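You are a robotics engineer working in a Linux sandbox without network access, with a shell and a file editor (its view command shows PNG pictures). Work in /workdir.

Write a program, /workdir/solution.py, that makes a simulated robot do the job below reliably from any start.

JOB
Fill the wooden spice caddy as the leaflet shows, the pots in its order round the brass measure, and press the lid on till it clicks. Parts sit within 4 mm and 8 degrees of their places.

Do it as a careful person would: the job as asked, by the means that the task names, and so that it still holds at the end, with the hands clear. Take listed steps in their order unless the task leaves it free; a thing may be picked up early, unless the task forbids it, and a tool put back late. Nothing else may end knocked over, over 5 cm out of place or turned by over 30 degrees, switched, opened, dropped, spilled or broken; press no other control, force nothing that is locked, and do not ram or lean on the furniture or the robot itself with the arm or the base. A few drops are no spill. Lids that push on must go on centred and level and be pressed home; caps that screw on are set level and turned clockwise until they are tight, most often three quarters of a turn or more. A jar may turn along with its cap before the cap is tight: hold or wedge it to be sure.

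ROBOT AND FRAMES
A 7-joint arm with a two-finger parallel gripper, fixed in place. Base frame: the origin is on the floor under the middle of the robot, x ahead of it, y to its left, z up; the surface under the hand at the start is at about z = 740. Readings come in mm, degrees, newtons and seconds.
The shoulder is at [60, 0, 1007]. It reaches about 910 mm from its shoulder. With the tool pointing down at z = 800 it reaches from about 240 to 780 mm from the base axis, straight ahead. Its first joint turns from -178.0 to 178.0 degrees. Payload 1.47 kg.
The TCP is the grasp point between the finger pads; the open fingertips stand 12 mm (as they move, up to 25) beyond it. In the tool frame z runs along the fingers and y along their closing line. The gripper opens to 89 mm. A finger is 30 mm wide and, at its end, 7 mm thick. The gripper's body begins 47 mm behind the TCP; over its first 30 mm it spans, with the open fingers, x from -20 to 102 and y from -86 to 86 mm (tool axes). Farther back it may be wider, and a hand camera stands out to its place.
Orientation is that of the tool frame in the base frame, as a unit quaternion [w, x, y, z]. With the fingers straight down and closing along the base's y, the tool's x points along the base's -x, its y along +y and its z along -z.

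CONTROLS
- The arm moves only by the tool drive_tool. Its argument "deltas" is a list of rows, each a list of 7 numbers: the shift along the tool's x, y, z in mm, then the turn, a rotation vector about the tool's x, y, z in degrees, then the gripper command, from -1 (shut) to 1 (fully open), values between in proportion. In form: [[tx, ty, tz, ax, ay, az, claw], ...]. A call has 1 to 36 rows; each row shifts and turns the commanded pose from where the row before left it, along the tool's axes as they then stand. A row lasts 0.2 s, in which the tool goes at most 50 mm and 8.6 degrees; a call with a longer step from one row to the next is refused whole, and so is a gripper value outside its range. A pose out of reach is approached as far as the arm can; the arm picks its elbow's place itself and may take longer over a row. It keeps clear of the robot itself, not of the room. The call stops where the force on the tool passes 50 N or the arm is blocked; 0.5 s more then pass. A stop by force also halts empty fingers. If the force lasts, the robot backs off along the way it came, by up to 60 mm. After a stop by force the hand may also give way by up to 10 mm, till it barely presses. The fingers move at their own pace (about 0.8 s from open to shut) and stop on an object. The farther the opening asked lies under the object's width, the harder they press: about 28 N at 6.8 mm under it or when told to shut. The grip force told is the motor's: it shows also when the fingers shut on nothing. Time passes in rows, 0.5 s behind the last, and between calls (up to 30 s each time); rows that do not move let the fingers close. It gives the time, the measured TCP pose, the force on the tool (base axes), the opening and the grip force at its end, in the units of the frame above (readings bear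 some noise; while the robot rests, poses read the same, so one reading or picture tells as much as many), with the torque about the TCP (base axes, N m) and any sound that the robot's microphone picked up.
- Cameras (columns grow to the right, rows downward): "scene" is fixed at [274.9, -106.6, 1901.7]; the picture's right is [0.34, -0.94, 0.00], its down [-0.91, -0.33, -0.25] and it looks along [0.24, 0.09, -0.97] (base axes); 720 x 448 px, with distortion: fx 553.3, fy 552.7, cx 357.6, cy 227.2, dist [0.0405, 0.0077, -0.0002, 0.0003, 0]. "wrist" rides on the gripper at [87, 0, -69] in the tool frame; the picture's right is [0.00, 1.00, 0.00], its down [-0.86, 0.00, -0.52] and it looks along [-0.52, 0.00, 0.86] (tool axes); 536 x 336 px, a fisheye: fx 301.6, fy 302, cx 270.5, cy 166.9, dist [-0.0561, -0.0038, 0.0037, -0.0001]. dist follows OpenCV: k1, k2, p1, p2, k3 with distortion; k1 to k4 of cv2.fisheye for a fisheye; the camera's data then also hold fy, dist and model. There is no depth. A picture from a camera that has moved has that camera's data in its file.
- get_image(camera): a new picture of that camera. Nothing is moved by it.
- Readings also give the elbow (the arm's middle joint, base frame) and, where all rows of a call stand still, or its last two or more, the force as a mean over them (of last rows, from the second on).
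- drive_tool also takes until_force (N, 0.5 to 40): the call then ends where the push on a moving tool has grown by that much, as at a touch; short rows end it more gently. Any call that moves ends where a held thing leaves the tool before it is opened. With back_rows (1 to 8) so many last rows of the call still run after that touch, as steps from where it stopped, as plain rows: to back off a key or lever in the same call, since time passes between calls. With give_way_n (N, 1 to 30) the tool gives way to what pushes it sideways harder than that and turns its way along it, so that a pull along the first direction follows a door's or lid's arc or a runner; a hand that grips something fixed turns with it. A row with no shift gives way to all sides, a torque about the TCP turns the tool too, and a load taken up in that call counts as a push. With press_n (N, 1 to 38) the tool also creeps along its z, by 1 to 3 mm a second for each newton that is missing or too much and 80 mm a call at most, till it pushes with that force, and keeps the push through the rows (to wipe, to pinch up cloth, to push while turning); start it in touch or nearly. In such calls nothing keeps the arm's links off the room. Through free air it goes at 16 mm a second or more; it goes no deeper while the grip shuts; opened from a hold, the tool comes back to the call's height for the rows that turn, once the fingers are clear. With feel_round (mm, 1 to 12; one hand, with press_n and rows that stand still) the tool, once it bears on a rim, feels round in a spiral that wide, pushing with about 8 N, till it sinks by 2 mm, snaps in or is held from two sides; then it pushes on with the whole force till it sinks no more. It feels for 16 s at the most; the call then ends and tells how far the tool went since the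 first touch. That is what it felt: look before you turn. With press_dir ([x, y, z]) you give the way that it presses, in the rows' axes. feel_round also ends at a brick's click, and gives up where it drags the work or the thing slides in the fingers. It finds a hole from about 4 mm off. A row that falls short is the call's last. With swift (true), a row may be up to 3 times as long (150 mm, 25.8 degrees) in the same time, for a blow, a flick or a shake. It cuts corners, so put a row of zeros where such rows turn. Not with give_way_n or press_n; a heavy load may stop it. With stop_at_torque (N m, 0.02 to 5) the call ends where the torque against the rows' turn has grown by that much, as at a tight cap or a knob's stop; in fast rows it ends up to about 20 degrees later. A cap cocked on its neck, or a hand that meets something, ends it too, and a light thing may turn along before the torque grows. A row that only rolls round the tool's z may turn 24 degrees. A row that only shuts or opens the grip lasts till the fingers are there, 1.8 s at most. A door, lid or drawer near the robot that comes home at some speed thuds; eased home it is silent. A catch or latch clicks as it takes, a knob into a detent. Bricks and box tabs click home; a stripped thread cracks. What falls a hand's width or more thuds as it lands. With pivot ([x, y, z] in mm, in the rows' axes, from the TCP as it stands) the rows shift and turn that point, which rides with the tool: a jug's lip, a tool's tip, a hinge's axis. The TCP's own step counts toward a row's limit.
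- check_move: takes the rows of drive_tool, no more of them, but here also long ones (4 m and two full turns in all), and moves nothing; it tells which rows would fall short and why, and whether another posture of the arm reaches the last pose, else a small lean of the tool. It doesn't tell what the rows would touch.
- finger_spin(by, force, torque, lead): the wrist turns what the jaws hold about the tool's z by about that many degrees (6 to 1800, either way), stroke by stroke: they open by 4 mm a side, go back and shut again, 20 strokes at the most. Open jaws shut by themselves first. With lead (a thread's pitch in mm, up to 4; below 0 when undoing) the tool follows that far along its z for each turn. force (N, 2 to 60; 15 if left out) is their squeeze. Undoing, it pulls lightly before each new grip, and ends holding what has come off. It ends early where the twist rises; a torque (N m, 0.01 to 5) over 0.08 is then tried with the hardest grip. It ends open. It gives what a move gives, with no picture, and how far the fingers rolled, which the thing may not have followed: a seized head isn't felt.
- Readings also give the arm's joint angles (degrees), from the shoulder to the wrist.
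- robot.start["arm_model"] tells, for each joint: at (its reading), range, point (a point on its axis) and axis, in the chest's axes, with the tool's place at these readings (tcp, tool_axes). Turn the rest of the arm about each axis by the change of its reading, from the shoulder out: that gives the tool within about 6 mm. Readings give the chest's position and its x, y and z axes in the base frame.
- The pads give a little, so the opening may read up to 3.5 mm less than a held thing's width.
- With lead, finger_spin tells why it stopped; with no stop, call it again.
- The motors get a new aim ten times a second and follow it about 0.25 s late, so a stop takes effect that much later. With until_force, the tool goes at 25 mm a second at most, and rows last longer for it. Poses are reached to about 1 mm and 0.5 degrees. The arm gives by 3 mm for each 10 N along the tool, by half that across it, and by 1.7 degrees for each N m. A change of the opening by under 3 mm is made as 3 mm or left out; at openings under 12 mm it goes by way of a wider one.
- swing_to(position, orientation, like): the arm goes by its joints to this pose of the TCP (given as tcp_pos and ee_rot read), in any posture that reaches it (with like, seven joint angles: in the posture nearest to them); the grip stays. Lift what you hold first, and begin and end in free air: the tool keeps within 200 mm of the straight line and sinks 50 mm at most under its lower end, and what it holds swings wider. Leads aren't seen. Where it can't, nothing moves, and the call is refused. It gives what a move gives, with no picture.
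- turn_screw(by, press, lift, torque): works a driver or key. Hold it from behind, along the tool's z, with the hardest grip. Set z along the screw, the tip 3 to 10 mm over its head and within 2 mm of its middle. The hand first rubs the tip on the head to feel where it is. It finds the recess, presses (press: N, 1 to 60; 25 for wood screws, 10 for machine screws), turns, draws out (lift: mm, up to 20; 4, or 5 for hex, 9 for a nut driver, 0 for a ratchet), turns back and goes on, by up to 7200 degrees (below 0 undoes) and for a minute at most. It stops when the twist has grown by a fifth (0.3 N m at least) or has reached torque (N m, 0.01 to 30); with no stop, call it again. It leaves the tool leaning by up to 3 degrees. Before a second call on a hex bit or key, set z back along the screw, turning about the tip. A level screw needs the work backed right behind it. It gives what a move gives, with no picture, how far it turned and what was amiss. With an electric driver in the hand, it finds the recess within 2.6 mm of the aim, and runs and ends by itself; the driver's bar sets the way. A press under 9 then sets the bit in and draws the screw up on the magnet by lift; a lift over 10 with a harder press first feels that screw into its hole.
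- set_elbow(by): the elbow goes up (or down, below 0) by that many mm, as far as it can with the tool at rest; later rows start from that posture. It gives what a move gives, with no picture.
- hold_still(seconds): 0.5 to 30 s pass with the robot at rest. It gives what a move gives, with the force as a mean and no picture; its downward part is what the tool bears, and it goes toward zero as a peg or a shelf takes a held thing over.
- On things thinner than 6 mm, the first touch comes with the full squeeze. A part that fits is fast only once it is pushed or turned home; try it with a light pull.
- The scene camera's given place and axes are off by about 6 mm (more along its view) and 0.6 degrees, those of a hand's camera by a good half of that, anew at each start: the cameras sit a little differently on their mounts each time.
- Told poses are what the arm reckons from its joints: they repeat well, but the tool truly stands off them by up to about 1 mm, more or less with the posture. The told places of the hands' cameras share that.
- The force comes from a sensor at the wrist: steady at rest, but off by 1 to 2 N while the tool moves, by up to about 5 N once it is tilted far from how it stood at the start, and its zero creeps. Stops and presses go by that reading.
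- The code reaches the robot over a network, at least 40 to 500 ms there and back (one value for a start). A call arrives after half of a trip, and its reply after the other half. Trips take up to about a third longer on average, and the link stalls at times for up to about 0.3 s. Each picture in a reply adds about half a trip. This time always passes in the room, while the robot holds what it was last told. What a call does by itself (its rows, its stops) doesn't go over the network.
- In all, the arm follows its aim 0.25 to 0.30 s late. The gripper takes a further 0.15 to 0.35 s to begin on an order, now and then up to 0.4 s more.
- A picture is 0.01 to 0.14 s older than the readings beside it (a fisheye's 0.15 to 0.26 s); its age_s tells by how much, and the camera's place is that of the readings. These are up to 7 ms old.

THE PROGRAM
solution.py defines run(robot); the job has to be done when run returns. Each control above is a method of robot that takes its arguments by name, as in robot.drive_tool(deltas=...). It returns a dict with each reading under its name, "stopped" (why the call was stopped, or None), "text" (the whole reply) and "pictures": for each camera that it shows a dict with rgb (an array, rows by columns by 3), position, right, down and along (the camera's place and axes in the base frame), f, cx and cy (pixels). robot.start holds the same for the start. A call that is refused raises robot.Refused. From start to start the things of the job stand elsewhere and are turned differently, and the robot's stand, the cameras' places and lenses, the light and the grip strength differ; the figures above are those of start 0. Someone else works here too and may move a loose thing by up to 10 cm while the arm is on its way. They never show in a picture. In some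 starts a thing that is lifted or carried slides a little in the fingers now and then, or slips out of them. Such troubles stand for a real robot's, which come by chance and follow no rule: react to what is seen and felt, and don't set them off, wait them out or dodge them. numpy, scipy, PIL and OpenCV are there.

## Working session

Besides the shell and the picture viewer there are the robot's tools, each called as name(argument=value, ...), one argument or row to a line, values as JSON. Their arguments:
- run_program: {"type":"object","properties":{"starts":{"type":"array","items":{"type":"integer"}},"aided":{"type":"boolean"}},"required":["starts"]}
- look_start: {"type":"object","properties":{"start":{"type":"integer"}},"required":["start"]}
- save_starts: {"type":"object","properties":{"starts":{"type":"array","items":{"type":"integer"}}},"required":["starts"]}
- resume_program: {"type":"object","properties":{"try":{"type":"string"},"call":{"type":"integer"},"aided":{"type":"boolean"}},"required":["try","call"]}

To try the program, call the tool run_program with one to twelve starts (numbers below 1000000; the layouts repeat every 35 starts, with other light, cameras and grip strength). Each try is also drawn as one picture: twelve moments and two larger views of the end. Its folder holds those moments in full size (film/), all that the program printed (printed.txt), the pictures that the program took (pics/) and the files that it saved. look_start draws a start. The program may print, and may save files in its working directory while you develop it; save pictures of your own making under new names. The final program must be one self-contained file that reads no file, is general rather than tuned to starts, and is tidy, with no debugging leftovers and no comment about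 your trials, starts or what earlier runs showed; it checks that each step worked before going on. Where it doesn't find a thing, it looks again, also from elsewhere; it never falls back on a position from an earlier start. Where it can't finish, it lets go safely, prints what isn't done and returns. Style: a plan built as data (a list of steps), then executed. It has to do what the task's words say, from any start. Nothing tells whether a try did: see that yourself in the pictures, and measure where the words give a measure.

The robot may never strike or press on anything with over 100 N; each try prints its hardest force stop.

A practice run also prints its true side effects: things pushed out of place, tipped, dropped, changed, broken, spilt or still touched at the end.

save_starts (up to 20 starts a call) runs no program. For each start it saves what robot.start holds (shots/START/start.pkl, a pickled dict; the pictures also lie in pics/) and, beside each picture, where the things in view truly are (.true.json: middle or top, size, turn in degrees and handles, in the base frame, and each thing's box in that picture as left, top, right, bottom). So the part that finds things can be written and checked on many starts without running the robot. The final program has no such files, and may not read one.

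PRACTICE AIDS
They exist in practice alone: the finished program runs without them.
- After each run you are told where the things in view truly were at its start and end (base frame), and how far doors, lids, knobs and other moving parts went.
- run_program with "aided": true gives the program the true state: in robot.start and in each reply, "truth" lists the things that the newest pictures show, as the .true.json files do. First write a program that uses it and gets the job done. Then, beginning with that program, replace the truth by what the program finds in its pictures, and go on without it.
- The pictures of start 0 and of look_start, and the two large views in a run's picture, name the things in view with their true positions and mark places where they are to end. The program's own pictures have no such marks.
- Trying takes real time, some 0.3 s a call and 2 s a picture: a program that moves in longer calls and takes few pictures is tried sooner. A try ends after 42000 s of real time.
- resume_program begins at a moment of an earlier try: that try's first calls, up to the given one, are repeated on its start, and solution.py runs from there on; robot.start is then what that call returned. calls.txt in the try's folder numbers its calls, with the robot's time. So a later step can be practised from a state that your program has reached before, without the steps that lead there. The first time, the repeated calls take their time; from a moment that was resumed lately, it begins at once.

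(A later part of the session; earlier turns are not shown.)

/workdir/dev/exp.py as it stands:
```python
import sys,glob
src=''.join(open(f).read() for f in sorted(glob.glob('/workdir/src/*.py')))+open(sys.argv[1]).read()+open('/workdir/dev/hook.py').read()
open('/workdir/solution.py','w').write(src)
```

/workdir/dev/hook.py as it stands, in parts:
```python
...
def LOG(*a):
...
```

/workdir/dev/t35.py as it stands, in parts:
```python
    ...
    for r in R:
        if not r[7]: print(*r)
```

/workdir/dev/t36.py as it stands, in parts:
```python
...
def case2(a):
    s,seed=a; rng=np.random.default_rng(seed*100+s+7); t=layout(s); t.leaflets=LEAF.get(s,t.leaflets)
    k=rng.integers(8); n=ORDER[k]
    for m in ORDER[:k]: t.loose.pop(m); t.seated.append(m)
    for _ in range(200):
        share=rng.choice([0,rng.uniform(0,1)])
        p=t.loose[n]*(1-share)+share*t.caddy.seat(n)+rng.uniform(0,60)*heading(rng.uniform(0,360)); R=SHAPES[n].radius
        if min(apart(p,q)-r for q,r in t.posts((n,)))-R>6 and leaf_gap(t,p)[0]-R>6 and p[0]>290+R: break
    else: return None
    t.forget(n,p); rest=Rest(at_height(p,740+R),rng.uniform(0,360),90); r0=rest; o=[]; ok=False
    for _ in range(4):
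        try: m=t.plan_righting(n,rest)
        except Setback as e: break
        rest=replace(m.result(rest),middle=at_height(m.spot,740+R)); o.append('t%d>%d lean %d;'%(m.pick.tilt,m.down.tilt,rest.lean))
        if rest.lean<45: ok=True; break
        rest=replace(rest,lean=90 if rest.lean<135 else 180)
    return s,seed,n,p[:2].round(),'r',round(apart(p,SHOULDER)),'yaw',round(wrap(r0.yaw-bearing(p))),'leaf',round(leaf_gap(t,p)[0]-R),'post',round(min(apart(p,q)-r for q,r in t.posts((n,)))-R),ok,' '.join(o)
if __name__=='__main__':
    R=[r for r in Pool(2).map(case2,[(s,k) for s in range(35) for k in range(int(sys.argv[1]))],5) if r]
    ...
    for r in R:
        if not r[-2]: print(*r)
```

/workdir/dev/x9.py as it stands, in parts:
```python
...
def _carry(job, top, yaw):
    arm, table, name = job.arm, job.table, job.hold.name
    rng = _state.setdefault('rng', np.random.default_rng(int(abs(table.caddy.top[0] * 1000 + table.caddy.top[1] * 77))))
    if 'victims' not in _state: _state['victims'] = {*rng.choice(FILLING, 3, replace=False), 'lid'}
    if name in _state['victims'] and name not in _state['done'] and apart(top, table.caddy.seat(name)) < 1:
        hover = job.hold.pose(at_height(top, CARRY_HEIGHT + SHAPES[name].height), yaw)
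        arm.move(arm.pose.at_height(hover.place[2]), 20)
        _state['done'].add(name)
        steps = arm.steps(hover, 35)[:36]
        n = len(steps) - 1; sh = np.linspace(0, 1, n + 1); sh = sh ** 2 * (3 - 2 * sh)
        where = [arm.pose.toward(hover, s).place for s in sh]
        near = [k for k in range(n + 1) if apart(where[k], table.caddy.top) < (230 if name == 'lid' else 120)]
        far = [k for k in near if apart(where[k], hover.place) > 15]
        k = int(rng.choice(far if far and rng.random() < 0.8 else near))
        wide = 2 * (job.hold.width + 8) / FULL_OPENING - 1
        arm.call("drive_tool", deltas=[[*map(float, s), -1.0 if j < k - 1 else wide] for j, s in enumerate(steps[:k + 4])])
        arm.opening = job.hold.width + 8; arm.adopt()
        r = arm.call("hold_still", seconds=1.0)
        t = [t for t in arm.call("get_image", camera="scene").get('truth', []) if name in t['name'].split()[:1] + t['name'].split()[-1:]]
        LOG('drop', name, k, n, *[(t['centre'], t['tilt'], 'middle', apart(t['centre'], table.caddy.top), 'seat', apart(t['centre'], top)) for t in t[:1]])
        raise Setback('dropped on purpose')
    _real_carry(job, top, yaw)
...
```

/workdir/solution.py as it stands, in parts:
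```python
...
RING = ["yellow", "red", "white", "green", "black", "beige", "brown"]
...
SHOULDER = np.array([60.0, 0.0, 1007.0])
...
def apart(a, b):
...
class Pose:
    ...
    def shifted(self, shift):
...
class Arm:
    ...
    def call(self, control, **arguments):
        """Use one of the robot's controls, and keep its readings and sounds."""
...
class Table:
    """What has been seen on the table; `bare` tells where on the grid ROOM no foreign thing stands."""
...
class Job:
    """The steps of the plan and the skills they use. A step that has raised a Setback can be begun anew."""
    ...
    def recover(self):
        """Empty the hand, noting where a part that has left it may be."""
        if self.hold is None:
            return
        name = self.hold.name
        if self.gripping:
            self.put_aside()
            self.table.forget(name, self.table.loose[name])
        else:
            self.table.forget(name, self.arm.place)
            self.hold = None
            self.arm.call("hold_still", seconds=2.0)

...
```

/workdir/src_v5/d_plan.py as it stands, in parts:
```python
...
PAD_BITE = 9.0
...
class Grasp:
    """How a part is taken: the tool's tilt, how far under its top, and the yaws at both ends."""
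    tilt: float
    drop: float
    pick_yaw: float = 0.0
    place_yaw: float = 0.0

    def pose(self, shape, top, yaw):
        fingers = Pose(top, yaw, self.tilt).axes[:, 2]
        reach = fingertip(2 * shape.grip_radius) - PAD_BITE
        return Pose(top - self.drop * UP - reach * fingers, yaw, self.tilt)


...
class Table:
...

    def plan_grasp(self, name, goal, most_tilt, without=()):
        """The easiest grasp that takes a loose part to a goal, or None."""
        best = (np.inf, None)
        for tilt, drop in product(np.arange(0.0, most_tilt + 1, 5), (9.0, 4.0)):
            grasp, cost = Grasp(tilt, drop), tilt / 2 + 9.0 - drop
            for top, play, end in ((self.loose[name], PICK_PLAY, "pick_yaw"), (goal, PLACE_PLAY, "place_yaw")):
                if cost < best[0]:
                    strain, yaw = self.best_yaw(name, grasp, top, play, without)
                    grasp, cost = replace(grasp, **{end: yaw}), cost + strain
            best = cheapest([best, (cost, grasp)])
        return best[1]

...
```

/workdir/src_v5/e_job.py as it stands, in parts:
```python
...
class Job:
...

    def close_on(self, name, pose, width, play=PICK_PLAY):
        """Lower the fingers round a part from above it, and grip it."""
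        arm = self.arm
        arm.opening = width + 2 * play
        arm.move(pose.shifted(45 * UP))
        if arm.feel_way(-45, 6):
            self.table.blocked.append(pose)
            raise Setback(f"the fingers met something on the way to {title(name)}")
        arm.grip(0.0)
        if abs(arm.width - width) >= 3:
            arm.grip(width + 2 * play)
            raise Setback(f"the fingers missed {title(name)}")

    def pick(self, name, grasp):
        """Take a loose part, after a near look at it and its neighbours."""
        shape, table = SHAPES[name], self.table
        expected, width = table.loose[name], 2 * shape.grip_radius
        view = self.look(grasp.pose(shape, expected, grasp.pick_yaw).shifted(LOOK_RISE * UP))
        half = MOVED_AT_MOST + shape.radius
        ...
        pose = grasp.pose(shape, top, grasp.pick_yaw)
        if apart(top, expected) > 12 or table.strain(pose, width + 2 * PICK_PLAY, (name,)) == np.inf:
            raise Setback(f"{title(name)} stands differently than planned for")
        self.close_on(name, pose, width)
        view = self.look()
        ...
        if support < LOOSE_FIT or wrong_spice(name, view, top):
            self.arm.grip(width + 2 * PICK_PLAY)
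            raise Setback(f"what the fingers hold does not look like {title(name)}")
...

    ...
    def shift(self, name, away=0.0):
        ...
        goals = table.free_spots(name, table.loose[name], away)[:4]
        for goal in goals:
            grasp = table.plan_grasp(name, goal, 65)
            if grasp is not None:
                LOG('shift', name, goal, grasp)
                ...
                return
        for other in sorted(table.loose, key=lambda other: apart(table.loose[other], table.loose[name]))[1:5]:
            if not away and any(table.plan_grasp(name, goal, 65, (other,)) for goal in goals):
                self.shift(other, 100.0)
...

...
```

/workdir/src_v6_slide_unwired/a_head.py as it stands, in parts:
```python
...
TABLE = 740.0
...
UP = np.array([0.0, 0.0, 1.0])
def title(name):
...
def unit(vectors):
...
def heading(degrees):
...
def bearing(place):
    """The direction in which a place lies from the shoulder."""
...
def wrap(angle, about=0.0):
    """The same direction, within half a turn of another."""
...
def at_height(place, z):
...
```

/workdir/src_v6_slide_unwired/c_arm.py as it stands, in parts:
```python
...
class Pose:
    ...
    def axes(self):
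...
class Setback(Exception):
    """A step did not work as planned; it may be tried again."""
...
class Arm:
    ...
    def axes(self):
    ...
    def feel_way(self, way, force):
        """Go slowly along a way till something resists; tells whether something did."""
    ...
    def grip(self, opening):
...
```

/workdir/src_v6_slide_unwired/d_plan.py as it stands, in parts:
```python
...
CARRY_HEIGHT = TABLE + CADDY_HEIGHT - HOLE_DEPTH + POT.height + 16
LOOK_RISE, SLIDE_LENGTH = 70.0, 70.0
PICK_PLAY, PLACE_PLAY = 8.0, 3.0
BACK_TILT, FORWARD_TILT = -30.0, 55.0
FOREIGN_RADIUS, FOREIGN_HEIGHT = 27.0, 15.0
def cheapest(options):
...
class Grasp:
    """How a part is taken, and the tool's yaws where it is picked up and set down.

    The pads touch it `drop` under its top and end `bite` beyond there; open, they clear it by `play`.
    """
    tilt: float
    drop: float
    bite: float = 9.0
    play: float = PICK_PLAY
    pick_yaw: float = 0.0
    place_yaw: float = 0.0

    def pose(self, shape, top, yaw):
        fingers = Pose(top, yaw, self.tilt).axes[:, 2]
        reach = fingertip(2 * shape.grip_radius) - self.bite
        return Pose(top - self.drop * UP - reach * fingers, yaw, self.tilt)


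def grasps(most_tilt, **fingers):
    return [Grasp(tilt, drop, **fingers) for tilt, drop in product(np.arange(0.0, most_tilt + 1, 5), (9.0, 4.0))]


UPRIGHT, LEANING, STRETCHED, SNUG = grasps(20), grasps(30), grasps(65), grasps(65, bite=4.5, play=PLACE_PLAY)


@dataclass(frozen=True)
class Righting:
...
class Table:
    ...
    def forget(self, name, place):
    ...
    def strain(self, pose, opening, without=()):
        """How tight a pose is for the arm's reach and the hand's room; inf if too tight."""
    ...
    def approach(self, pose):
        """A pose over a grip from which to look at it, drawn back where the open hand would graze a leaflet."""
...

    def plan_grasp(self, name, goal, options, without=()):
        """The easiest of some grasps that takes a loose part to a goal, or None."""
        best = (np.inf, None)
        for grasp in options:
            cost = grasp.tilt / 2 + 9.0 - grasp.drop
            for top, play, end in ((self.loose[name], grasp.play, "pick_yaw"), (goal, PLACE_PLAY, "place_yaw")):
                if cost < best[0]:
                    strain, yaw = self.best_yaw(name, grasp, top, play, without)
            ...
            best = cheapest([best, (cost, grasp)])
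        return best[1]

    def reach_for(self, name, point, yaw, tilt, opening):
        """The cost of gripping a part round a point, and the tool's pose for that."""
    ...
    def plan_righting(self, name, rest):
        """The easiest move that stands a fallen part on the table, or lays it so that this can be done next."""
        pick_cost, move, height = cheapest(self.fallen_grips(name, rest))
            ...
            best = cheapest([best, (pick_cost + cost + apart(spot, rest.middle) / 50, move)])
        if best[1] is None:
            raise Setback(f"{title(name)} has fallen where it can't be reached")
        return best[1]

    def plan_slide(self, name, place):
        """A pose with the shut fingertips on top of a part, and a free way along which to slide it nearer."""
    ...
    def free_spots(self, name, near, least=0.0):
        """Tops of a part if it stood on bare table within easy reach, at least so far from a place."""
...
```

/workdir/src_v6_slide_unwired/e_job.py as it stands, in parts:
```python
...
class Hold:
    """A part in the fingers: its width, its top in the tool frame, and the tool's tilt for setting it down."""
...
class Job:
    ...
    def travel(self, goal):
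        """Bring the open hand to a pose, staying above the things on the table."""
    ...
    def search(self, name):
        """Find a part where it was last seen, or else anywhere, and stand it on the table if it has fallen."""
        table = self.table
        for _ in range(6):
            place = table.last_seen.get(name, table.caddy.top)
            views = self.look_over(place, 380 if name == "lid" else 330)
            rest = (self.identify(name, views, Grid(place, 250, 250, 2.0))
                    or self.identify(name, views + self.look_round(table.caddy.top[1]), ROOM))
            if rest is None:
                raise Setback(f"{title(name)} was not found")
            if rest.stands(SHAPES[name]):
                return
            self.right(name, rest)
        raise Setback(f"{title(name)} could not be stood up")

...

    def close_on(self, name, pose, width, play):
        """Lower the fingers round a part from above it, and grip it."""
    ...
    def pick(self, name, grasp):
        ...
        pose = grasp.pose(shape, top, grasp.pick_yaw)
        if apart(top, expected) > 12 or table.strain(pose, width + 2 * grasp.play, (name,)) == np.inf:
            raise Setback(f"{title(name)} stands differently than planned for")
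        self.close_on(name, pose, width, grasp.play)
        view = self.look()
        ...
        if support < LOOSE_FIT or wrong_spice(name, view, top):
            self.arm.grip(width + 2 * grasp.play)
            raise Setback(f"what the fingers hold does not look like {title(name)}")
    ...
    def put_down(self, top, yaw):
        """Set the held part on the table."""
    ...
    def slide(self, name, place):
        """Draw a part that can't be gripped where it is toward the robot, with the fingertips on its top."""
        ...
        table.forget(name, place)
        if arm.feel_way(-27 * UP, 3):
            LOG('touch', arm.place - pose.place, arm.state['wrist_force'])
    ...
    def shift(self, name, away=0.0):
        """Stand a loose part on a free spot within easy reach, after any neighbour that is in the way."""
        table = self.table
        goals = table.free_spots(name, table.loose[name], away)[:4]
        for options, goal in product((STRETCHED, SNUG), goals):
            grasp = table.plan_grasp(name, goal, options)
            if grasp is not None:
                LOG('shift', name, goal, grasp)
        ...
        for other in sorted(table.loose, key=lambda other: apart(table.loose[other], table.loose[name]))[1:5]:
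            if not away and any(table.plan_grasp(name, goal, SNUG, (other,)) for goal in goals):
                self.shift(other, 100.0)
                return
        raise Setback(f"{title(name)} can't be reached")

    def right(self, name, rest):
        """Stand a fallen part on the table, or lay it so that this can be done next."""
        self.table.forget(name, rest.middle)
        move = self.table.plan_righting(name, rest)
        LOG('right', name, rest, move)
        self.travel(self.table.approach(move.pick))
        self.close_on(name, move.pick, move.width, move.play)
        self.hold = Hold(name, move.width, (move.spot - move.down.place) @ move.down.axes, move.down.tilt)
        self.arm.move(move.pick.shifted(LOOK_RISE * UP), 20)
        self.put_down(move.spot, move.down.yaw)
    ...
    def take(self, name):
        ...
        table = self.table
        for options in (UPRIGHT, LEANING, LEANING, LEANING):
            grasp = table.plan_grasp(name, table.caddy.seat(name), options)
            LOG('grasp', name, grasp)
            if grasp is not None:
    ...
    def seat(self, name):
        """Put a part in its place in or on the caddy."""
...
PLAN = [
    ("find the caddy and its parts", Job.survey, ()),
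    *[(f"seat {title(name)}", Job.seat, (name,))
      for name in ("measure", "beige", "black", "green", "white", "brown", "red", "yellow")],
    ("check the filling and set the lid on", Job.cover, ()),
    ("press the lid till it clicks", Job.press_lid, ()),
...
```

```bash
cd /workdir; python3 - <<'E'
import re
def sub(f,a,b):
    s=open(f).read(); assert s.count(a)==1,(f,a,s.count(a)); open(f,'w').write(s.replace(a,b))
P='src/d_plan.py'; J='src/e_job.py'
sub(P,"LOOK_RISE, SLIDE_LENGTH = 70.0, 70.0\n","LOOK_RISE, SLIDE_LENGTH = 70.0, 70.0\nPAD_BITE = 9.0\n")
sub(P,'''    """How a part is taken, and the tool's yaws where it is picked up and set down.

    The pads touch it `drop` under its top and end `bite` beyond there; open, they clear it by `play`.
    """
    tilt: float
    drop: float
    bite: float = 9.0
    play: float = PICK_PLAY
''','''    """How a part is taken: the tool's tilt, how far under its top, and the yaws at both ends."""
    tilt: float
    drop: float
''')
sub(P,"- self.bite","- PAD_BITE")
sub(P,'''def grasps(most_tilt, **fingers):
    return [Grasp(tilt, drop, **fingers) for tilt, drop in product(np.arange(0.0, most_tilt + 1, 5), (9.0, 4.0))]


UPRIGHT, LEANING, STRETCHED, SNUG = grasps(20), grasps(30), grasps(65), grasps(65, bite=4.5, play=PLACE_PLAY)


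''','')
sub(P,'''    def plan_grasp(self, name, goal, options, without=()):
        """The easiest of some grasps that takes a loose part to a goal, or None."""
        best = (np.inf, None)
        for grasp in options:
            cost = grasp.tilt / 2 + 9.0 - grasp.drop
            for top, play, end in ((self.loose[name], grasp.play, "pick_yaw"), (goal, PLACE_PLAY, "place_yaw")):
''','''    def plan_grasp(self, name, goal, most_tilt, without=()):
        """The easiest grasp that takes a loose part to a goal, or None."""
        best = (np.inf, None)
        for tilt, drop in product(np.arange(0.0, most_tilt + 1, 5), (9.0, 4.0)):
            grasp, cost = Grasp(tilt, drop), tilt / 2 + 9.0 - drop
            for top, play, end in ((self.loose[name], PICK_PLAY, "pick_yaw"), (goal, PLACE_PLAY, "place_yaw")):
''')
sub(P,'''        """The easiest move that stands a fallen part on the table, or lays it so that this can be done next."""''',
      '''        """The easiest move that stands a fallen part on the table, or lays it so that this can be done next; or None."""''')
sub(P,'''        if best[1] is None:
            raise Setback(f"{title(name)} has fallen where it can't be reached")
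        return best[1]
''','''        return best[1]
''')
sub(J,"def close_on(self, name, pose, width, play):","def close_on(self, name, pose, width, play=PICK_PLAY):")
sub(J,"table.strain(pose, width + 2 * grasp.play, (name,))","table.strain(pose, width + 2 * PICK_PLAY, (name,))")
sub(J,"self.close_on(name, pose, width, grasp.play)","self.close_on(name, pose, width)")
sub(J,"self.arm.grip(width + 2 * grasp.play)","self.arm.grip(width + 2 * PICK_PLAY)")
sub(J,'''        for options, goal in product((STRETCHED, SNUG), goals):
            grasp = table.plan_grasp(name, goal, options)
''','''        for goal in goals:
            grasp = table.plan_grasp(name, goal, 65)
''')
sub(J,"table.plan_grasp(name, goal, SNUG, (other,))","table.plan_grasp(name, goal, 65, (other,))")
sub(J,'''                self.shift(other, 100.0)
                return
        raise Setback(f"{title(name)} can't be reached")
''','''                self.shift(other, 100.0)
                return
        self.slide(name, table.loose[name])
        self.search(name)
''')
sub(J,'''        """Stand a loose part on a free spot within easy reach, after any neighbour that is in the way."""''',
'''        """Bring a loose part nearer: to a free spot, after any neighbour that is in the way, or else by sliding it."""''')
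sub(J,'''        for options in (UPRIGHT, LEANING, LEANING, LEANING):
            grasp = table.plan_grasp(name, table.caddy.seat(name), options)
''','''        for most_tilt in (20, 30, 30, 30, 30):
            grasp = table.plan_grasp(name, table.caddy.seat(name), most_tilt)
''')
sub(J,'''    def right(self, name, rest):
        """Stand a fallen part on the table, or lay it so that this can be done next."""
        self.table.forget(name, rest.middle)
        move = self.table.plan_righting(name, rest)
        LOG('right', name, rest, move)
''','''    def right(self, name, move):
        """Stand a fallen part on the table, or lay it so that this can be done next."""
        LOG('right', name, move)
''')
sub(J,'''            self.right(name, rest)
''','''            table.forget(name, rest.middle)
            move = table.plan_righting(name, rest)
            if move is None:
                self.slide(name, rest.middle)
            else:
                self.right(name, move)
''')
sub(J,"arm.feel_way(-27 * UP, 3)","arm.feel_way(-33 * UP, 3)")
E
awk 'length>120{print FILENAME": "FNR": "length}' src/*.py; grep -n "def plan_righting" -A16 src/d_plan.py
```

```text
src/d_plan.py: 206: 121
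205:    def plan_righting(self, name, rest):
206-        """The easiest move that stands a fallen part on the table, or lays it so that this can be done next; or None."""
207-        pick_cost, move, height = cheapest(self.fallen_grips(name, rest))
208-        best = (np.inf, None)
209-        for spot, offset in product(self.free_spots(name, rest.middle), range(-120, 121, 30)):
210-            point, yaw = at_height(spot, TABLE + height), bearing(spot) + offset
211-            cost, down = self.reach_for(name, point, yaw, move.down.tilt, move.width + 2 * PLACE_PLAY)
212-            move = replace(move, down=down, spot=spot)
213-            if move.result(rest).lean > 45:
214-                cost += self.reach_for(name, point, move.result(rest).yaw, BACK_TILT, move.width + 2 * PICK_PLAY)[0]
215-            best = cheapest([best, (pick_cost + cost + apart(spot, rest.middle) / 50, move)])
216-        return best[1]
217-
218-    def plan_slide(self, name, place):
219-        """A pose with the shut fingertips on top of a part, and a free way along which to slide it nearer."""
220-        shape, side, best = SHAPES[name], bearing(place), (np.inf, None, None)
221-        touch = at_height(place, TABLE + LID_WALL) + (-85.0 if shape is LID else 6.0) * heading(side)
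```

```bash
cd /workdir; sed -i 's|"""The easiest move that stands a fallen part on the table, or lays it so that this can be done next; or None."""|"""The easiest move, if any, that stands a fallen part up or lays it so that this can be done next."""|' src/d_plan.py
python3 - <<'E'
f='dev/t11.py'; s=open(f).read()
s=s.replace("if __name__","""    def slide(s,name,place):
        pose,way=s.table.plan_slide(name,place); s.table.loose[name]=place+way; s.o.append('SLIDE(%s t%d v%d)'%(name,pose.tilt,wrap(np.degrees(np.arctan2(-way[1],-way[0]))-bearing(place))))
    def search(s,name): pass
if __name__""",1); open(f,'w').write(s)
f='dev/t35.py'; s=open(f).read()
s=s.replace("if not r[7]: print(*r)","if not r[7] or 'SLIDE' in r[8]: print(*r)"); open(f,'w').write(s)
f='dev/t36.py'; s=open(f).read()
s=s.replace("""    for _ in range(4):
        try: m=t.plan_righting(n,rest)
        except Setback as e: break
""","""    for _ in range(6):
        try:
            m=t.plan_righting(n,rest)
            if m is None:
                pose,way=t.plan_slide(n,rest.middle); al=abs(unit(way)@rest.axes[:,2])
                rest=replace(rest,middle=rest.middle+way*(1 if al>0.85 else 0.4)); o.append('SLIDE %.1f'%al); continue
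        except Setback as e: o.append(str(e)); break
""").replace("if not r[-2]: print(*r)","if not r[-2] or 'SLIDE' in r[-1]: print(*r)"); open(f,'w').write(s)
E
cd dev; nproc; time python3 t35.py 12
```

```text
2
34
420 fail 0
3 1 white [895. 307.] 890 174 55 True SLIDE(white t65 v0) white(30,0)
16 9 yellow [821. 170.] 780 13 67 True SLIDE(yellow t50 v-30)
32 10 green [878. 331.] 882 48 102 True SLIDE(green t65 v0) green(55,-50) >
real	0m33.954s
user	1m0.215s
sys	0m0.887s
```

```bash
cd /workdir/dev; time python3 t36.py 8
```

```text
280 fail 1 moves [  1 199  80]
1 5 white [845. 306.] r 843 yaw 94 leaf 21 post 125 True SLIDE 0.6 SLIDE 0.3 t45>0 lean 90; t-30>55 lean 4;
9 0 white [908. -91.] r 853 yaw 22 leaf 14 post 185 True SLIDE 0.9 SLIDE 0.9 t15>15 lean 89; t-30>55 lean 4;
11 5 black [845.  18.] r 786 yaw 104 leaf 10 post 81 True SLIDE 0.7 t30>0 lean 89; t-30>55 lean 4;
13 4 white [882. 350.] r 893 yaw 135 leaf 153 post 190 False the white pot can't be reached
18 5 brown [839. 266.] r 824 yaw -177 leaf 31 post 194 True SLIDE 1.0 t65>-25 lean 0;
29 3 green [729.  62.] r 672 yaw 101 leaf 88 post 9 True SLIDE 0.9 t65>-25 lean 0;
30 3 black [892. 221.] r 861 yaw -151 leaf 38 post 135 True SLIDE 0.9 t55>0 lean 89; t-30>55 lean 4;
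30 7 black [871. 226.] r 842 yaw 115 leaf 43 post 115 True SLIDE 0.4 SLIDE 0.4 SLIDE 0.8 t55>-30 lean 4;
31 3 white [864. 332.] r 870 yaw -134 leaf 149 post 125 True SLIDE 0.7 t55>0 lean 89; t-30>55 lean 4;
real	3m7.212s
user	5m57.801s
sys	0m4.636s
```

```bash
cd /workdir; cat > dev/x11.py <<'E'


# sabotage: some parts are treated as ungraspable till they have been slid once
_st = {'slid': set(), 'dropped': set()}
_pg, _pr, _sl, _rc = Table.plan_grasp, Table.plan_righting, Job.slide, Job.carry
def _victims(t):
    if 'v' not in _st:
        far = sorted(RING, key=lambda n: -apart(t.loose[n], SHOULDER))
        _st['v'] = {'measure', far[0], 'lid'}; _st['d'] = far[2]
    return _st['v']
def pg(t, name, *a, **k):
    return None if name in _victims(t) and name not in _st['slid'] else _pg(t, name, *a, **k)
def pr(t, name, rest):
    return None if name not in _st['slid'] else _pr(t, name, rest)
def sl(job, name, place):
    _st['slid'].add(name); _sl(job, name, place)
def carry(job, top, yaw):
    arm, table, name = job.arm, job.table, job.hold.name
    if name == _st['d'] and name not in _st['dropped']:
        _st['dropped'].add(name)
        p = arm.pose
        arm.move(p.shifted(45 * UP), 20); arm.move(replace(p.shifted(45 * UP), tilt=p.tilt - 50 if p.tilt > 15 else 55), 20)
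        arm.grip(job.hold.width + 10); arm.call("hold_still", seconds=1.0); LOG('drop', name)
        raise Setback('dropped on purpose')
    _rc(job, top, yaw)
Table.plan_grasp, Table.plan_righting, Job.slide, Job.carry = pg, pr, sl, carry
E
python3 dev/exp.py dev/x11.py; python3 -c "import ast;ast.parse(open('solution.py').read())"
```

```text
(no output)
```

run_program(
  starts=[3,16,29,30,32,11],
)

```text
start 3: the program ran to its end; ended at 490 s after 254 calls; force stops 0; side effects: none; picture: runs/029_start3/film.png
truly, at the start (base frame, mm): round wooden spice caddy middle [700.0, -51.0, 757.0], turned -97.0 degrees; yellow turmeric pot middle [563.0, 207.0, 761.0], turned -33.0 degrees; red chilli pot middle [726.0, 139.0, 761.0], turned 117.0 degrees; white salt pot middle [873.0, 258.0, 761.0], turned -130.0 degrees; green fennel pot middle [716.0, 239.0, 761.0], turned 64.0 degrees; black mustard pot middle [440.0, 21.0, 761.0], turned -105.0 degrees; beige coriander pot middle [651.0, 150.0, 761.0], turned -169.0 degrees; brown cumin pot middle [435.0, -86.0, 761.0], turned -175.0 degrees; brass measure middle [565.0, -216.0, 760.0], turned -58.0 degrees; wooden window lid middle [709.0, -386.0, 777.0], turned 179.0 degrees; blue guide ring middle [595.0, 380.0, 745.0], turned -134.0 degrees; white studded wheel middle [685.0, 380.0, 747.0], turned 141.0 degrees; white studded wheel middle [605.0, 470.0, 747.0], turned 107.0 degrees
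truly, at the end (base frame, mm): round wooden spice caddy middle [700.0, -51.0, 757.0], turned -97.0 degrees; yellow turmeric pot middle [630.0, -42.0, 781.0], turned 16.0 degrees; red chilli pot middle [650.0, -101.0, 781.0], turned 98.0 degrees; white salt pot middle [708.0, -122.0, 781.0], turned -153.0 degrees; green fennel pot middle [761.0, -89.0, 781.0], turned -13.0 degrees; black mustard pot middle [768.0, -27.0, 781.0], turned -115.0 degrees; beige coriander pot middle [725.0, 18.0, 781.0], turned 178.0 degrees; brown cumin pot middle [663.0, 11.0, 781.0], turned -161.0 degrees; brass measure middle [700.0, -52.0, 780.0], turned -38.0 degrees; wooden window lid middle [700.0, -51.0, 804.0], turned -153.0 degrees; spice caddy leaflet middle [934.0, -100.0, 873.0], turned -90.0 degrees
seat the red pot: dropped on purpose
The caddy is filled and its lid has clicked home.

start 16: the program ran to its end; ended at 677 s after 314 calls; force stops 0; side effects: none; picture: runs/029_start16/film.png
truly, at the start (base frame, mm): round wooden spice caddy middle [374.0, -2.0, 757.0], turned 93.0 degrees; yellow turmeric pot middle [866.0, 184.0, 761.0], turned 60.0 degrees; red chilli pot middle [704.0, 35.0, 761.0], turned -92.0 degrees; white salt pot middle [772.0, 225.0, 761.0], turned -91.0 degrees; green fennel pot middle [588.0, 233.0, 761.0], turned -170.0 degrees; black mustard pot middle [502.0, 183.0, 761.0], turned -108.0 degrees; beige coriander pot middle [630.0, 41.0, 761.0], turned 42.0 degrees; brown cumin pot middle [645.0, -77.0, 761.0], turned -62.0 degrees; brass measure middle [529.0, -51.0, 760.0], turned 177.0 degrees; wooden window lid middle [527.0, -311.0, 777.0], turned -54.0 degrees; blue guide ring middle [545.0, 430.0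, 745.0], turned -134.0 degrees; white studded wheel middle [635.0, 430.0, 747.0], turned 141.0 degrees; white studded wheel middle [555.0, 520.0, 747.0], turned 107.0 degrees; red guide ring middle [730.0, 420.0, 745.0], turned 90.0 degrees; black spacer middle [640.0, 520.0, 745.0], turned 158.0 degrees; beech handle middle [715.0, 515.0, 776.0], turned 90.0 degrees
truly, at the end (base frame, mm): round wooden spice caddy middle [374.0, -2.0, 757.0], turned 93.0 degrees; yellow turmeric pot middle [307.0, 26.0, 781.0], turned 137.0 degrees; red chilli pot middle [311.0, -37.0, 781.0], turned -127.0 degrees; white salt pot middle [362.0, -73.0, 781.0], turned -123.0 degrees; green fennel pot middle [422.0, -57.0, 781.0], turned -168.0 degrees; black mustard pot middle [447.0, 1.0, 781.0], turned -151.0 degrees; beige coriander pot middle [417.0, 56.0, 781.0], turned 48.0 degrees; brown cumin pot middle [356.0, 67.0, 781.0], turned -42.0 degrees; brass measure middle [375.0, -2.0, 780.0], turned 32.0 degrees; wooden window lid middle [374.0, -2.0, 804.0], turned -19.0 degrees
seat the measure: a move was stopped in row 7: the held thing left the tool
seat the red pot: dropped on purpose
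The caddy is filled and its lid has clicked home.

start 29: the program ran to its end; ended at 546 s after 285 calls; force stops 0; side effects: none; picture: runs/029_start29/film.png
truly, at the start (base frame, mm): round wooden spice caddy middle [688.0, -79.0, 757.0], turned -89.0 degrees; yellow turmeric pot middle [642.0, 83.0, 761.0], turned -42.0 degrees; red chilli pot middle [528.0, -36.0, 761.0], turned 46.0 degrees; white salt pot middle [757.0, 109.0, 761.0], turned 26.0 degrees; green fennel pot middle [648.0, 168.0, 761.0], turned -125.0 degrees; black mustard pot middle [506.0, 284.0, 761.0], turned 143.0 degrees; beige coriander pot middle [747.0, 225.0, 761.0], turned -69.0 degrees; brown cumin pot middle [911.0, 190.0, 761.0], turned 24.0 degrees; brass measure middle [510.0, 63.0, 760.0], turned 176.0 degrees; wooden window lid middle [595.0, -346.0, 777.0], turned 12.0 degrees
truly, at the end (base frame, mm): round wooden spice caddy middle [688.0, -79.0, 757.0], turned -89.0 degrees; yellow turmeric pot middle [615.0, -79.0, 781.0], turned -123.0 degrees; red chilli pot middle [643.0, -135.0, 781.0], turned 37.0 degrees; white salt pot middle [704.0, -149.0, 781.0], turned 6.0 degrees; green fennel pot middle [752.0, -109.0, 781.0], turned 170.0 degrees; black mustard pot middle [752.0, -47.0, 781.0], turned 107.0 degrees; beige coriander pot middle [702.0, -8.0, 781.0], turned -89.0 degrees; brown cumin pot middle [642.0, -23.0, 781.0], turned 5.0 degrees; brass measure middle [687.0, -79.0, 780.0], turned 167.0 degrees; wooden window lid middle [688.0, -79.0, 804.0], turned 38.0 degrees; spice caddy leaflet middle [934.0, -100.0, 873.0], turned -90.0 degrees
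seat the white pot: dropped on purpose
seat the brown pot: a move was stopped in row 7: the held thing left the tool
The caddy is filled and its lid has clicked home.

start 30: the program ran to its end; ended at 686 s after 336 calls; force stops 0; side effects: none; picture: runs/029_start30/film.png
truly, at the start (base frame, mm): round wooden spice caddy middle [624.0, -69.0, 757.0], turned -167.0 degrees; yellow turmeric pot middle [751.0, 334.0, 761.0], turned -46.0 degrees; red chilli pot middle [707.0, 169.0, 761.0], turned -4.0 degrees; white salt pot middle [467.0, 183.0, 761.0], turned -92.0 degrees; green fennel pot middle [635.0, 288.0, 761.0], turned 82.0 degrees; black mustard pot middle [852.0, 244.0, 761.0], turned -46.0 degrees; beige coriander pot middle [622.0, 126.0, 761.0], turned -88.0 degrees; brown cumin pot middle [367.0, 67.0, 761.0], turned -110.0 degrees; brass measure middle [534.0, 126.0, 760.0], turned -157.0 degrees; wooden window lid middle [594.0, -380.0, 777.0], turned 159.0 degrees
truly, at the end (base frame, mm): round wooden spice caddy middle [624.0, -69.0, 757.0], turned -167.0 degrees; yellow turmeric pot middle [559.0, -38.0, 781.0], turned -16.0 degrees; red chilli pot middle [561.0, -100.0, 781.0], turned -42.0 degrees; white salt pot middle [610.0, -139.0, 781.0], turned -130.0 degrees; green fennel pot middle [670.0, -125.0, 781.0], turned 87.0 degrees; black mustard pot middle [697.0, -68.0, 781.0], turned -90.0 degrees; beige coriander pot middle [669.0, -12.0, 781.0], turned -102.0 degrees; brown cumin pot middle [608.0, 2.0, 781.0], turned -122.0 degrees; brass measure middle [625.0, -69.0, 780.0], turned 83.0 degrees; wooden window lid middle [624.0, -69.0, 804.0], turned -170.0 degrees; spice caddy leaflet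 middle [884.0, -50.0, 873.0], turned -90.0 degrees
seat the measure: a move was stopped in row 7: the held thing left the tool
seat the green pot: a move was stopped in row 6: the held thing left the tool
seat the red pot: dropped on purpose
The caddy is filled and its lid has clicked home.

start 32: the program ran to its end; ended at 489 s after 258 calls; force stops 0; side effects: none; picture: runs/029_start32/film.png
truly, at the start (base frame, mm): round wooden spice caddy middle [517.0, 24.0, 757.0], turned 85.0 degrees; yellow turmeric pot middle [554.0, 355.0, 761.0], turned -120.0 degrees; red chilli pot middle [707.0, 75.0, 761.0], turned -32.0 degrees; white salt pot middle [644.0, 194.0, 761.0], turned 48.0 degrees; green fennel pot middle [824.0, 332.0, 761.0], turned -75.0 degrees; black mustard pot middle [538.0, 219.0, 761.0], turned 35.0 degrees; beige coriander pot middle [657.0, 313.0, 761.0], turned 60.0 degrees; brown cumin pot middle [405.0, 217.0, 761.0], turned 159.0 degrees; brass measure middle [547.0, -160.0, 760.0], turned 0.0 degrees; wooden window lid middle [658.0, -341.0, 777.0], turned 95.0 degrees
truly, at the end (base frame, mm): round wooden spice caddy middle [517.0, 24.0, 757.0], turned 85.0 degrees; yellow turmeric pot middle [450.0, -1.0, 781.0], turned 149.0 degrees; red chilli pot middle [495.0, -43.0, 781.0], turned -42.0 degrees; white salt pot middle [557.0, -35.0, 781.0], turned 51.0 degrees; green fennel pot middle [590.0, 18.0, 781.0], turned -116.0 degrees; black mustard pot middle [567.0, 77.0, 781.0], turned 19.0 degrees; beige coriander pot middle [507.0, 96.0, 781.0], turned 42.0 degrees; brown cumin pot middle [455.0, 61.0, 781.0], turned 136.0 degrees; wooden window lid middle [517.0, 24.0, 804.0], turned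 127.0 degrees; spice caddy leaflet middle [871.0, 50.0, 873.0], turned -90.0 degrees
seat the beige pot: the beige pot stands differently than planned for
seat the red pot: dropped on purpose
The caddy is filled and its lid has clicked home.

start 11: the program ran to its end; ended at 494 s after 256 calls; force stops 0; side effects: none; picture: runs/029_start11/film.png
truly, at the start (base frame, mm): round wooden spice caddy middle [699.0, -236.0, 757.0], turned -90.0 degrees; yellow turmeric pot middle [618.0, -29.0, 761.0], turned 127.0 degrees; red chilli pot middle [463.0, 41.0, 761.0], turned 86.0 degrees; white salt pot middle [719.0, 30.0, 761.0], turned 123.0 degrees; green fennel pot middle [457.0, -117.0, 761.0], turned 18.0 degrees; black mustard pot middle [846.0, 45.0, 761.0], turned -134.0 degrees; beige coriander pot middle [760.0, 137.0, 761.0], turned -70.0 degrees; brown cumin pot middle [545.0, 81.0, 761.0], turned -64.0 degrees; brass measure middle [497.0, -446.0, 760.0], turned 168.0 degrees; wooden window lid middle [667.0, -489.0, 777.0], turned -90.0 degrees
truly, at the end (base frame, mm): round wooden spice caddy middle [699.0, -236.0, 757.0], turned -90.0 degrees; yellow turmeric pot middle [628.0, -235.0, 781.0], turned 53.0 degrees; red chilli pot middle [654.0, -291.0, 781.0], turned 54.0 degrees; white salt pot middle [714.0, -306.0, 781.0], turned 111.0 degrees; green fennel pot middle [763.0, -268.0, 781.0], turned -21.0 degrees; black mustard pot middle [763.0, -204.0, 781.0], turned -155.0 degrees; beige coriander pot middle [715.0, -166.0, 781.0], turned -95.0 degrees; brown cumin pot middle [653.0, -179.0, 781.0], turned -91.0 degrees; brass measure middle [700.0, -236.0, 780.0], turned -165.0 degrees; wooden window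 lid middle [699.0, -236.0, 804.0], turned -70.0 degrees; spice caddy leaflet middle [926.0, -228.0, 873.0], turned -92.0 degrees
seat the white pot: dropped on purpose
The caddy is filled and its lid has clicked home.
```

```bash
cd /workdir; for s in 3 16 29 30 32 11; do echo "== $s"; grep -E "slide|touch|pressed|slid|SETBACK|right|drop|found|STOP" runs/029_start$s/log.txt | cut -c1-170; done | head -150
```

```text
== 3
#18 slide measure [ 566.   -214.    779.86] ([ 576.87 -218.6   812.93] -22.92 20) [-64.47  27.27  -0.  ]
#22 touch [ 0.03 -0.5  -6.73] (0.20 0.40 1.00)
#23 pressed [ 2.03 -0.6  -7.13] (0.10 0.20 6.90)
#24 slid False [-63.17  26.7  -10.13] (1.30 -0.30 2.70)
#35 found measure ([ 515.98 -191.88  760.  ] 0 0) 0.94
#101 slide white [874.   258.   781.86] ([871.2  257.11 812.08] 17.59 50) [-66.73 -21.15  -0.  ]
#105 touch [ 0.8   0.19 -2.78] (0.50 0.50 0.40)
#106 pressed [ 0.9   0.29 -2.78] (-1.70 -0.30 5.80)
#107 slid False [-66.3  -20.11  -2.98] (1.70 1.30 6.00)
#118 found white ([805.13 238.46 761.  ] 0 0) 0.64
#161 drop red
#161 SETBACK seat the red pot dropped on purpose
#174 found red ([764.47 148.   761.  ] 0 0) 0.71
#210 slide lid [ 708.   -382.    813.86] ([ 639.77 -341.78  812.93] -30.52 20) [-60.3   35.55  -0.  ]
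#214 touch [0.23 0.08 0.17] (0.00 1.20 0.40)
#215 pressed [ 0.43 -0.12  0.07] (-2.40 3.00 6.60)
#216 slid False [-57.17  33.38   0.27] (3.00 -0.60 3.50)
#229 found lid ([ 660.83 -350.62  777.23] -0.43 0.21) 0.80
== 16
#18 slide measure [528.   -52.   780.11] ([539.73 -53.3  812.93] -6.34 20) [-41.48 -56.39  -0.  ]
#22 touch [ 0.07 -0.9  -7.23] (1.20 0.10 1.00)
#23 pressed [ 1.97 -0.8  -7.53] (1.20 -0.40 5.90)
#24 slid False [-41.93 -56.3  -12.43] (1.40 -0.10 0.00)
#35 found measure ([509.79 -89.44 756.  ] 252 90) 0.62
#35 right measure (([509.79 -89.44 775.05] 72.00 0) ([ 530.   -102.    779.55] -132.24 0.00) 32.00 8.00 [ 530.   -102.    780.11])
#57 found measure ([ 530.57 -103.43  756.  ] 48 90) 0.76
#57 right measure (([535.77 -97.65 772.97] 48.00 -30.00) ([ 517.85 -107.84  772.92] 17.52 55.00) 32.00 8.00 [ 530.   -104.    780.11])
#63 STOP stopped in row 7: the held thing left the tool; the commanded pose is now the measured one
#63 SETBACK seat the measure a move was stopped in row 7: the held thing left the tool
#74 found measure ([ 564.2  -130.54  756.  ] 48 90) 0.73
#74 right measure (([ 567.76 -126.59  774.11] 48.00 -20) ([ 554.53 -113.74  772.92] -74.20 55.00) 32.00 8.00 [ 558.   -126.    780.11])
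#97 found measure ([ 555.43 -122.    760.  ] 0 0) 0.96
#206 drop red
#206 SETBACK seat the red pot dropped on purpose
#219 found red ([728.11  67.1  761.  ] 0 0) 0.71
#235 slide yellow [867.   183.   781.87] ([864.31 186.97 812.08] -17.22 50) [-69.95   2.72  -0.  ]
#241 touch [ 0.29  0.03 -3.18] (2.20 0.60 0.80)
#242 pressed [ 1.09  0.23 -3.08] (2.30 0.00 5.10)
#243 slid False [-67.81   4.43  -3.38] (4.10 0.30 4.40)
#254 found yellow ([796.33 188.57 761.  ] 0 0) 0.70
#273 slide lid [ 528.   -310.    814.11] ([ 461.97 -266.26  812.93] -33.52 20) [-58.36  38.66  -0.  ]
#277 touch [-0.17 -0.44  0.27] (0.40 0.30 0.70)
#278 pressed [-0.07 -0.54  0.17] (-0.90 1.20 4.30)
#279 slid False [-55.87  37.26  -0.23] (2.90 -0.90 3.00)
#289 found lid ([ 483.51 -275.35  777.12] 0.02 0.16) 0.72
== 29
#18 slide measure [510.    64.   780.23] ([521.68  65.66 812.93] 8.09 20) [-69.3   -9.86  -0.  ]
#22 touch [ 0.82  0.14 -6.63] (-0.20 -0.20 1.00)
#23 pressed [ 2.42  0.84 -6.73] (-0.20 0.10 6.30)
#24 slid False [-68.68  -9.26  -9.93] (0.10 -0.30 0.80)
#35 found measure ([455.89  58.17 760.  ] 0 0) 1.02
#110 drop white
#110 SETBACK seat the white pot dropped on purpose
#121 found white ([809.24 116.   761.  ] 0 0) 0.67
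#139 slide brown [914.   190.   782.23] ([904.58 187.91 808.85] 12.54 65) [-68.33 -15.2   -0.  ]
#145 touch [ 1.22 -0.41 -1.65] (-0.70 0.50 -0.50)
#146 pressed [ 2.22 -0.21 -1.65] (-2.50 0.00 6.10)
#147 slid False [-66.58 -14.61  -1.85] (-0.50 0.50 5.70)
#160 found brown ([842.56 175.39 761.  ] 0 0) 0.82
#168 STOP stopped in row 7: the held thing left the tool; the commanded pose is now the measured one
#168 SETBACK seat the brown pot a move was stopped in row 7: the held thing left the tool
#180 found brown ([841.34 166.26 761.  ] 0 0) 0.84
#232 slide lid [ 594.   -342.    814.23] ([ 527.3  -299.28  812.93] -32.64 20) [-58.95  37.75  -0.  ]
#236 touch [-0.1   0.18  1.27] (0.30 -0.40 0.80)
#237 pressed [-0.   -0.02  1.17] (-1.60 1.30 5.60)
#238 slid False [-56.4   35.88   0.67] (2.60 -1.90 4.20)
#249 found lid ([ 545.39 -314.2   777.52] -6.45 0.00) 0.72
== 30
#18 slide measure [536.   126.   780.37] ([547.41 129.02 812.93] 14.83 20) [-67.67 -17.91  -0.  ]
#22 touch [ 0.59 -0.02 -5.93] (-0.10 0.00 1.30)
#23 pressed [ 1.09 -0.12 -6.23] (-0.20 0.60 5.40)
#24 slid False [-66.51 -17.72  -9.23] (0.40 -0.20 0.60)
#35 found measure ([485.49 111.71 760.  ] 0 0) 0.94
#43 STOP stopped in row 7: the held thing left the tool; the commanded pose is now the measured one
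#43 SETBACK seat the measure a move was stopped in row 7: the held thing left the tool
#53 found measure ([436.57  75.7  756.  ] 252 90) 0.59
#53 right measure (([439.97  86.16 775.05] 72.00 0) ([466.    82.   779.55] -48.58 0.00) 32.00 8.00 [466.    82.   780.37])
#74 found measure ([459.14  90.86 756.  ] 132 90) 0.63
#74 right measure (([453.94  96.64 772.97] 132.00 -30.00) ([523.47  85.68 772.92] 10.47 55.00) 32.00 8.00 [536.    88.   780.37])
#97 found measure ([539.43  89.14 760.  ] 0 0) 0.90
#129 slide black [854.   244.   782.37] ([858.18 245.28 813.48] 17.08 35) [-66.91 -20.56  -0.  ]
#135 touch [ 0.62 -0.08 -1.98] (0.00 -0.10 1.00)
#136 pressed [ 0.92  0.32 -2.08] (-0.90 -0.10 6.50)
#137 slid False [-65.28 -20.28  -2.18] (1.60 0.80 5.50)
#148 found black ([785.29 221.72 761.  ] 0 0) 0.83
#174 STOP stopped in row 6: the held thing left the tool; the commanded pose is now the measured one
#174 SETBACK seat the green pot a move was stopped in row 6: the held thing left the tool
#184 found green ([645.1 288.7 761. ] 0 0) 0.74
#243 drop red
#243 SETBACK seat the red pot dropped on purpose
#258 found red ([764.04 167.83 761.  ] 0 0) 0.77
#294 slide lid [ 594.   -378.    814.37] ([ 529.36 -332.24  812.93] -35.29 20) [-57.13  40.44  -0.  ]
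#298 touch [0.74 0.04 0.87] (-0.60 -0.10 0.50)
#299 pressed [ 1.64 -0.36  0.57] (-2.20 1.00 6.00)
#300 slid False [-53.06  38.34   0.47] (2.70 -1.80 4.10)
#311 found lid ([ 548.25 -345.93  777.58] -64.10 0.13) 0.65
== 32
#18 slide measure [ 546.   -160.    780.41] ([ 557.21 -163.69  812.93] -18.22 20) [-66.49  21.89  -0.  ]
#22 touch [ 0.69 -0.51 -7.13] (-0.60 -0.40 1.10)
#23 pressed [ 1.79 -1.01 -7.33] (-0.40 -0.50 6.10)
#24 slid False [-65.61  21.49 -10.73] (0.10 -0.30 1.10)
#35 found measure ([ 495.54 -143.37  760.  ] 0 0) 0.98
#53 SETBACK seat the beige pot the beige pot stands differently than planned for
#85 slide green [824.   332.   782.41] ([821.3  330.83 812.08] 23.49 50) [-64.2 -27.9  -0. ]
#89 touch [-0.1   0.87 -3.28] (-1.00 -0.80 1.60)
#90 pressed [-0.    0.87 -3.38] (-1.50 -1.00 5.60)
#91 slid False [-64.1  -27.33  -3.18] (1.10 -0.20 5.60)
#102 found green ([757.33 302.67 761.  ] 0 0) 0.78
#163 drop red
#163 SETBACK seat the red pot dropped on purpose
#176 found red ([751.   100.44 761.  ] 0 0) 0.77
#214 slide lid [ 656.   -338.    814.41] ([ 587.11 -298.93  812.93] -29.56 20) [-60.89  34.53  -0.  ]
#218 touch [ 0.99  0.83 -0.03] (-0.20 -0.10 1.00)
#219 pressed [ 1.59  0.23 -0.03] (-1.50 0.70 6.30)
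#220 slid False [-57.01  33.03  -0.33] (3.00 -1.60 3.50)
#233 found lid ([ 606.96 -312.47  778.19] 5.69 0.01) 0.79
== 11
#18 slide measure [ 498.  -444.   779.8] ([ 506.29 -452.4   812.93] -45.39 20) [-49.16  49.83  -0.  ]
#22 touch [ 0.11 -0.5  -7.03] (0.10 0.40 0.90)
#23 pressed [ 0.71 -1.1  -7.33] (0.20 0.40 6.10)
#24 slid False [-48.19  48.8  -11.63] (0.20 0.20 0.00)
#37 found measure ([ 459.81 -406.34  760.  ] 0 0) 1.00
#69 slide black [847.   47.  781.9] ([851.37  47.26 813.48] 3.42 35) [-68.57  14.05  -0.  ]
#73 touch [ 0.23 -0.26 -2.38] (0.30 0.00 -0.10)
#74 pressed [ 0.73 -0.16 -2.38] (-2.50 -0.20 6.50)
#75 slid False [-66.67  15.04  -2.48] (0.30 -0.30 6.00)
#86 found black ([778.33  61.47 761.  ] 0 0) 0.74
#131 drop white
#131 SETBACK seat the white pot dropped on purpose
#144 found white ([764.6   40.04 761.  ] 0 0) 0.59
#212 slide lid [ 668.  -486.   813.8] ([ 606.13 -436.55  812.93] -38.64 20) [-64.13  28.07  -0.  ]
#216 touch [ 0.47 -0.85  0.57] (0.10 0.30 0.40)
#217 pressed [ 0.97 -1.15  0.57] (-1.50 1.00 5.90)
#218 slid False [-60.73  28.85   0.27] (3.20 -1.20 4.80)
#231 found lid ([ 616.11 -462.21  776.64] 178.71 0.31) 0.82
```

```bash
cd /workdir; cat > dev/x12.py <<'E'


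# sabotage: two pots are laid on their sides first and treated as ungraspable till they have been slid once
_st = {'slid': set()}
_pr, _sl, _sv = Table.plan_righting, Job.slide, Job.survey
def pr(t, name, rest):
    return None if name not in _st['slid'] else _pr(t, name, rest)
def sl(job, name, place):
    _st['slid'].add(name); _sl(job, name, place)
def survey(job):
    _sv(job); t = job.table; arm = job.arm
    far = sorted(RING, key=lambda n: abs(apart(t.loose[n], SHOULDER) - 560))
    for name, yaw in zip(far[:1], (50,)):
        p = t.loose[name]; spot = t.free_spots(name, SHOULDER + 640 * heading(bearing(t.caddy.top) + 22))[0]
        best = cheapest([t.reach_for(name, p - 21 * UP, bearing(p) + o, -30, 62) for o in range(-60, 61, 20)])[1]
        job.travel(t.approach(best)); job.close_on(name, best, 46, 8)
        down = t.reach_for(name, at_height(spot, TABLE + 24), bearing(spot) + yaw, 58, 52)[1]
        job.hold = Hold(name, 46, (spot - down.place) @ down.axes, 58); arm.move(best.shifted(70 * UP), 20); job.put_down(spot, down.yaw)
        t.forget(name, spot); LOG('drop', name, spot)
Table.plan_righting, Job.slide = pr, sl
PLAN[0] = (PLAN[0][0], survey, ())
E
python3 dev/exp.py dev/x12.py
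```

```text
(no output)
```

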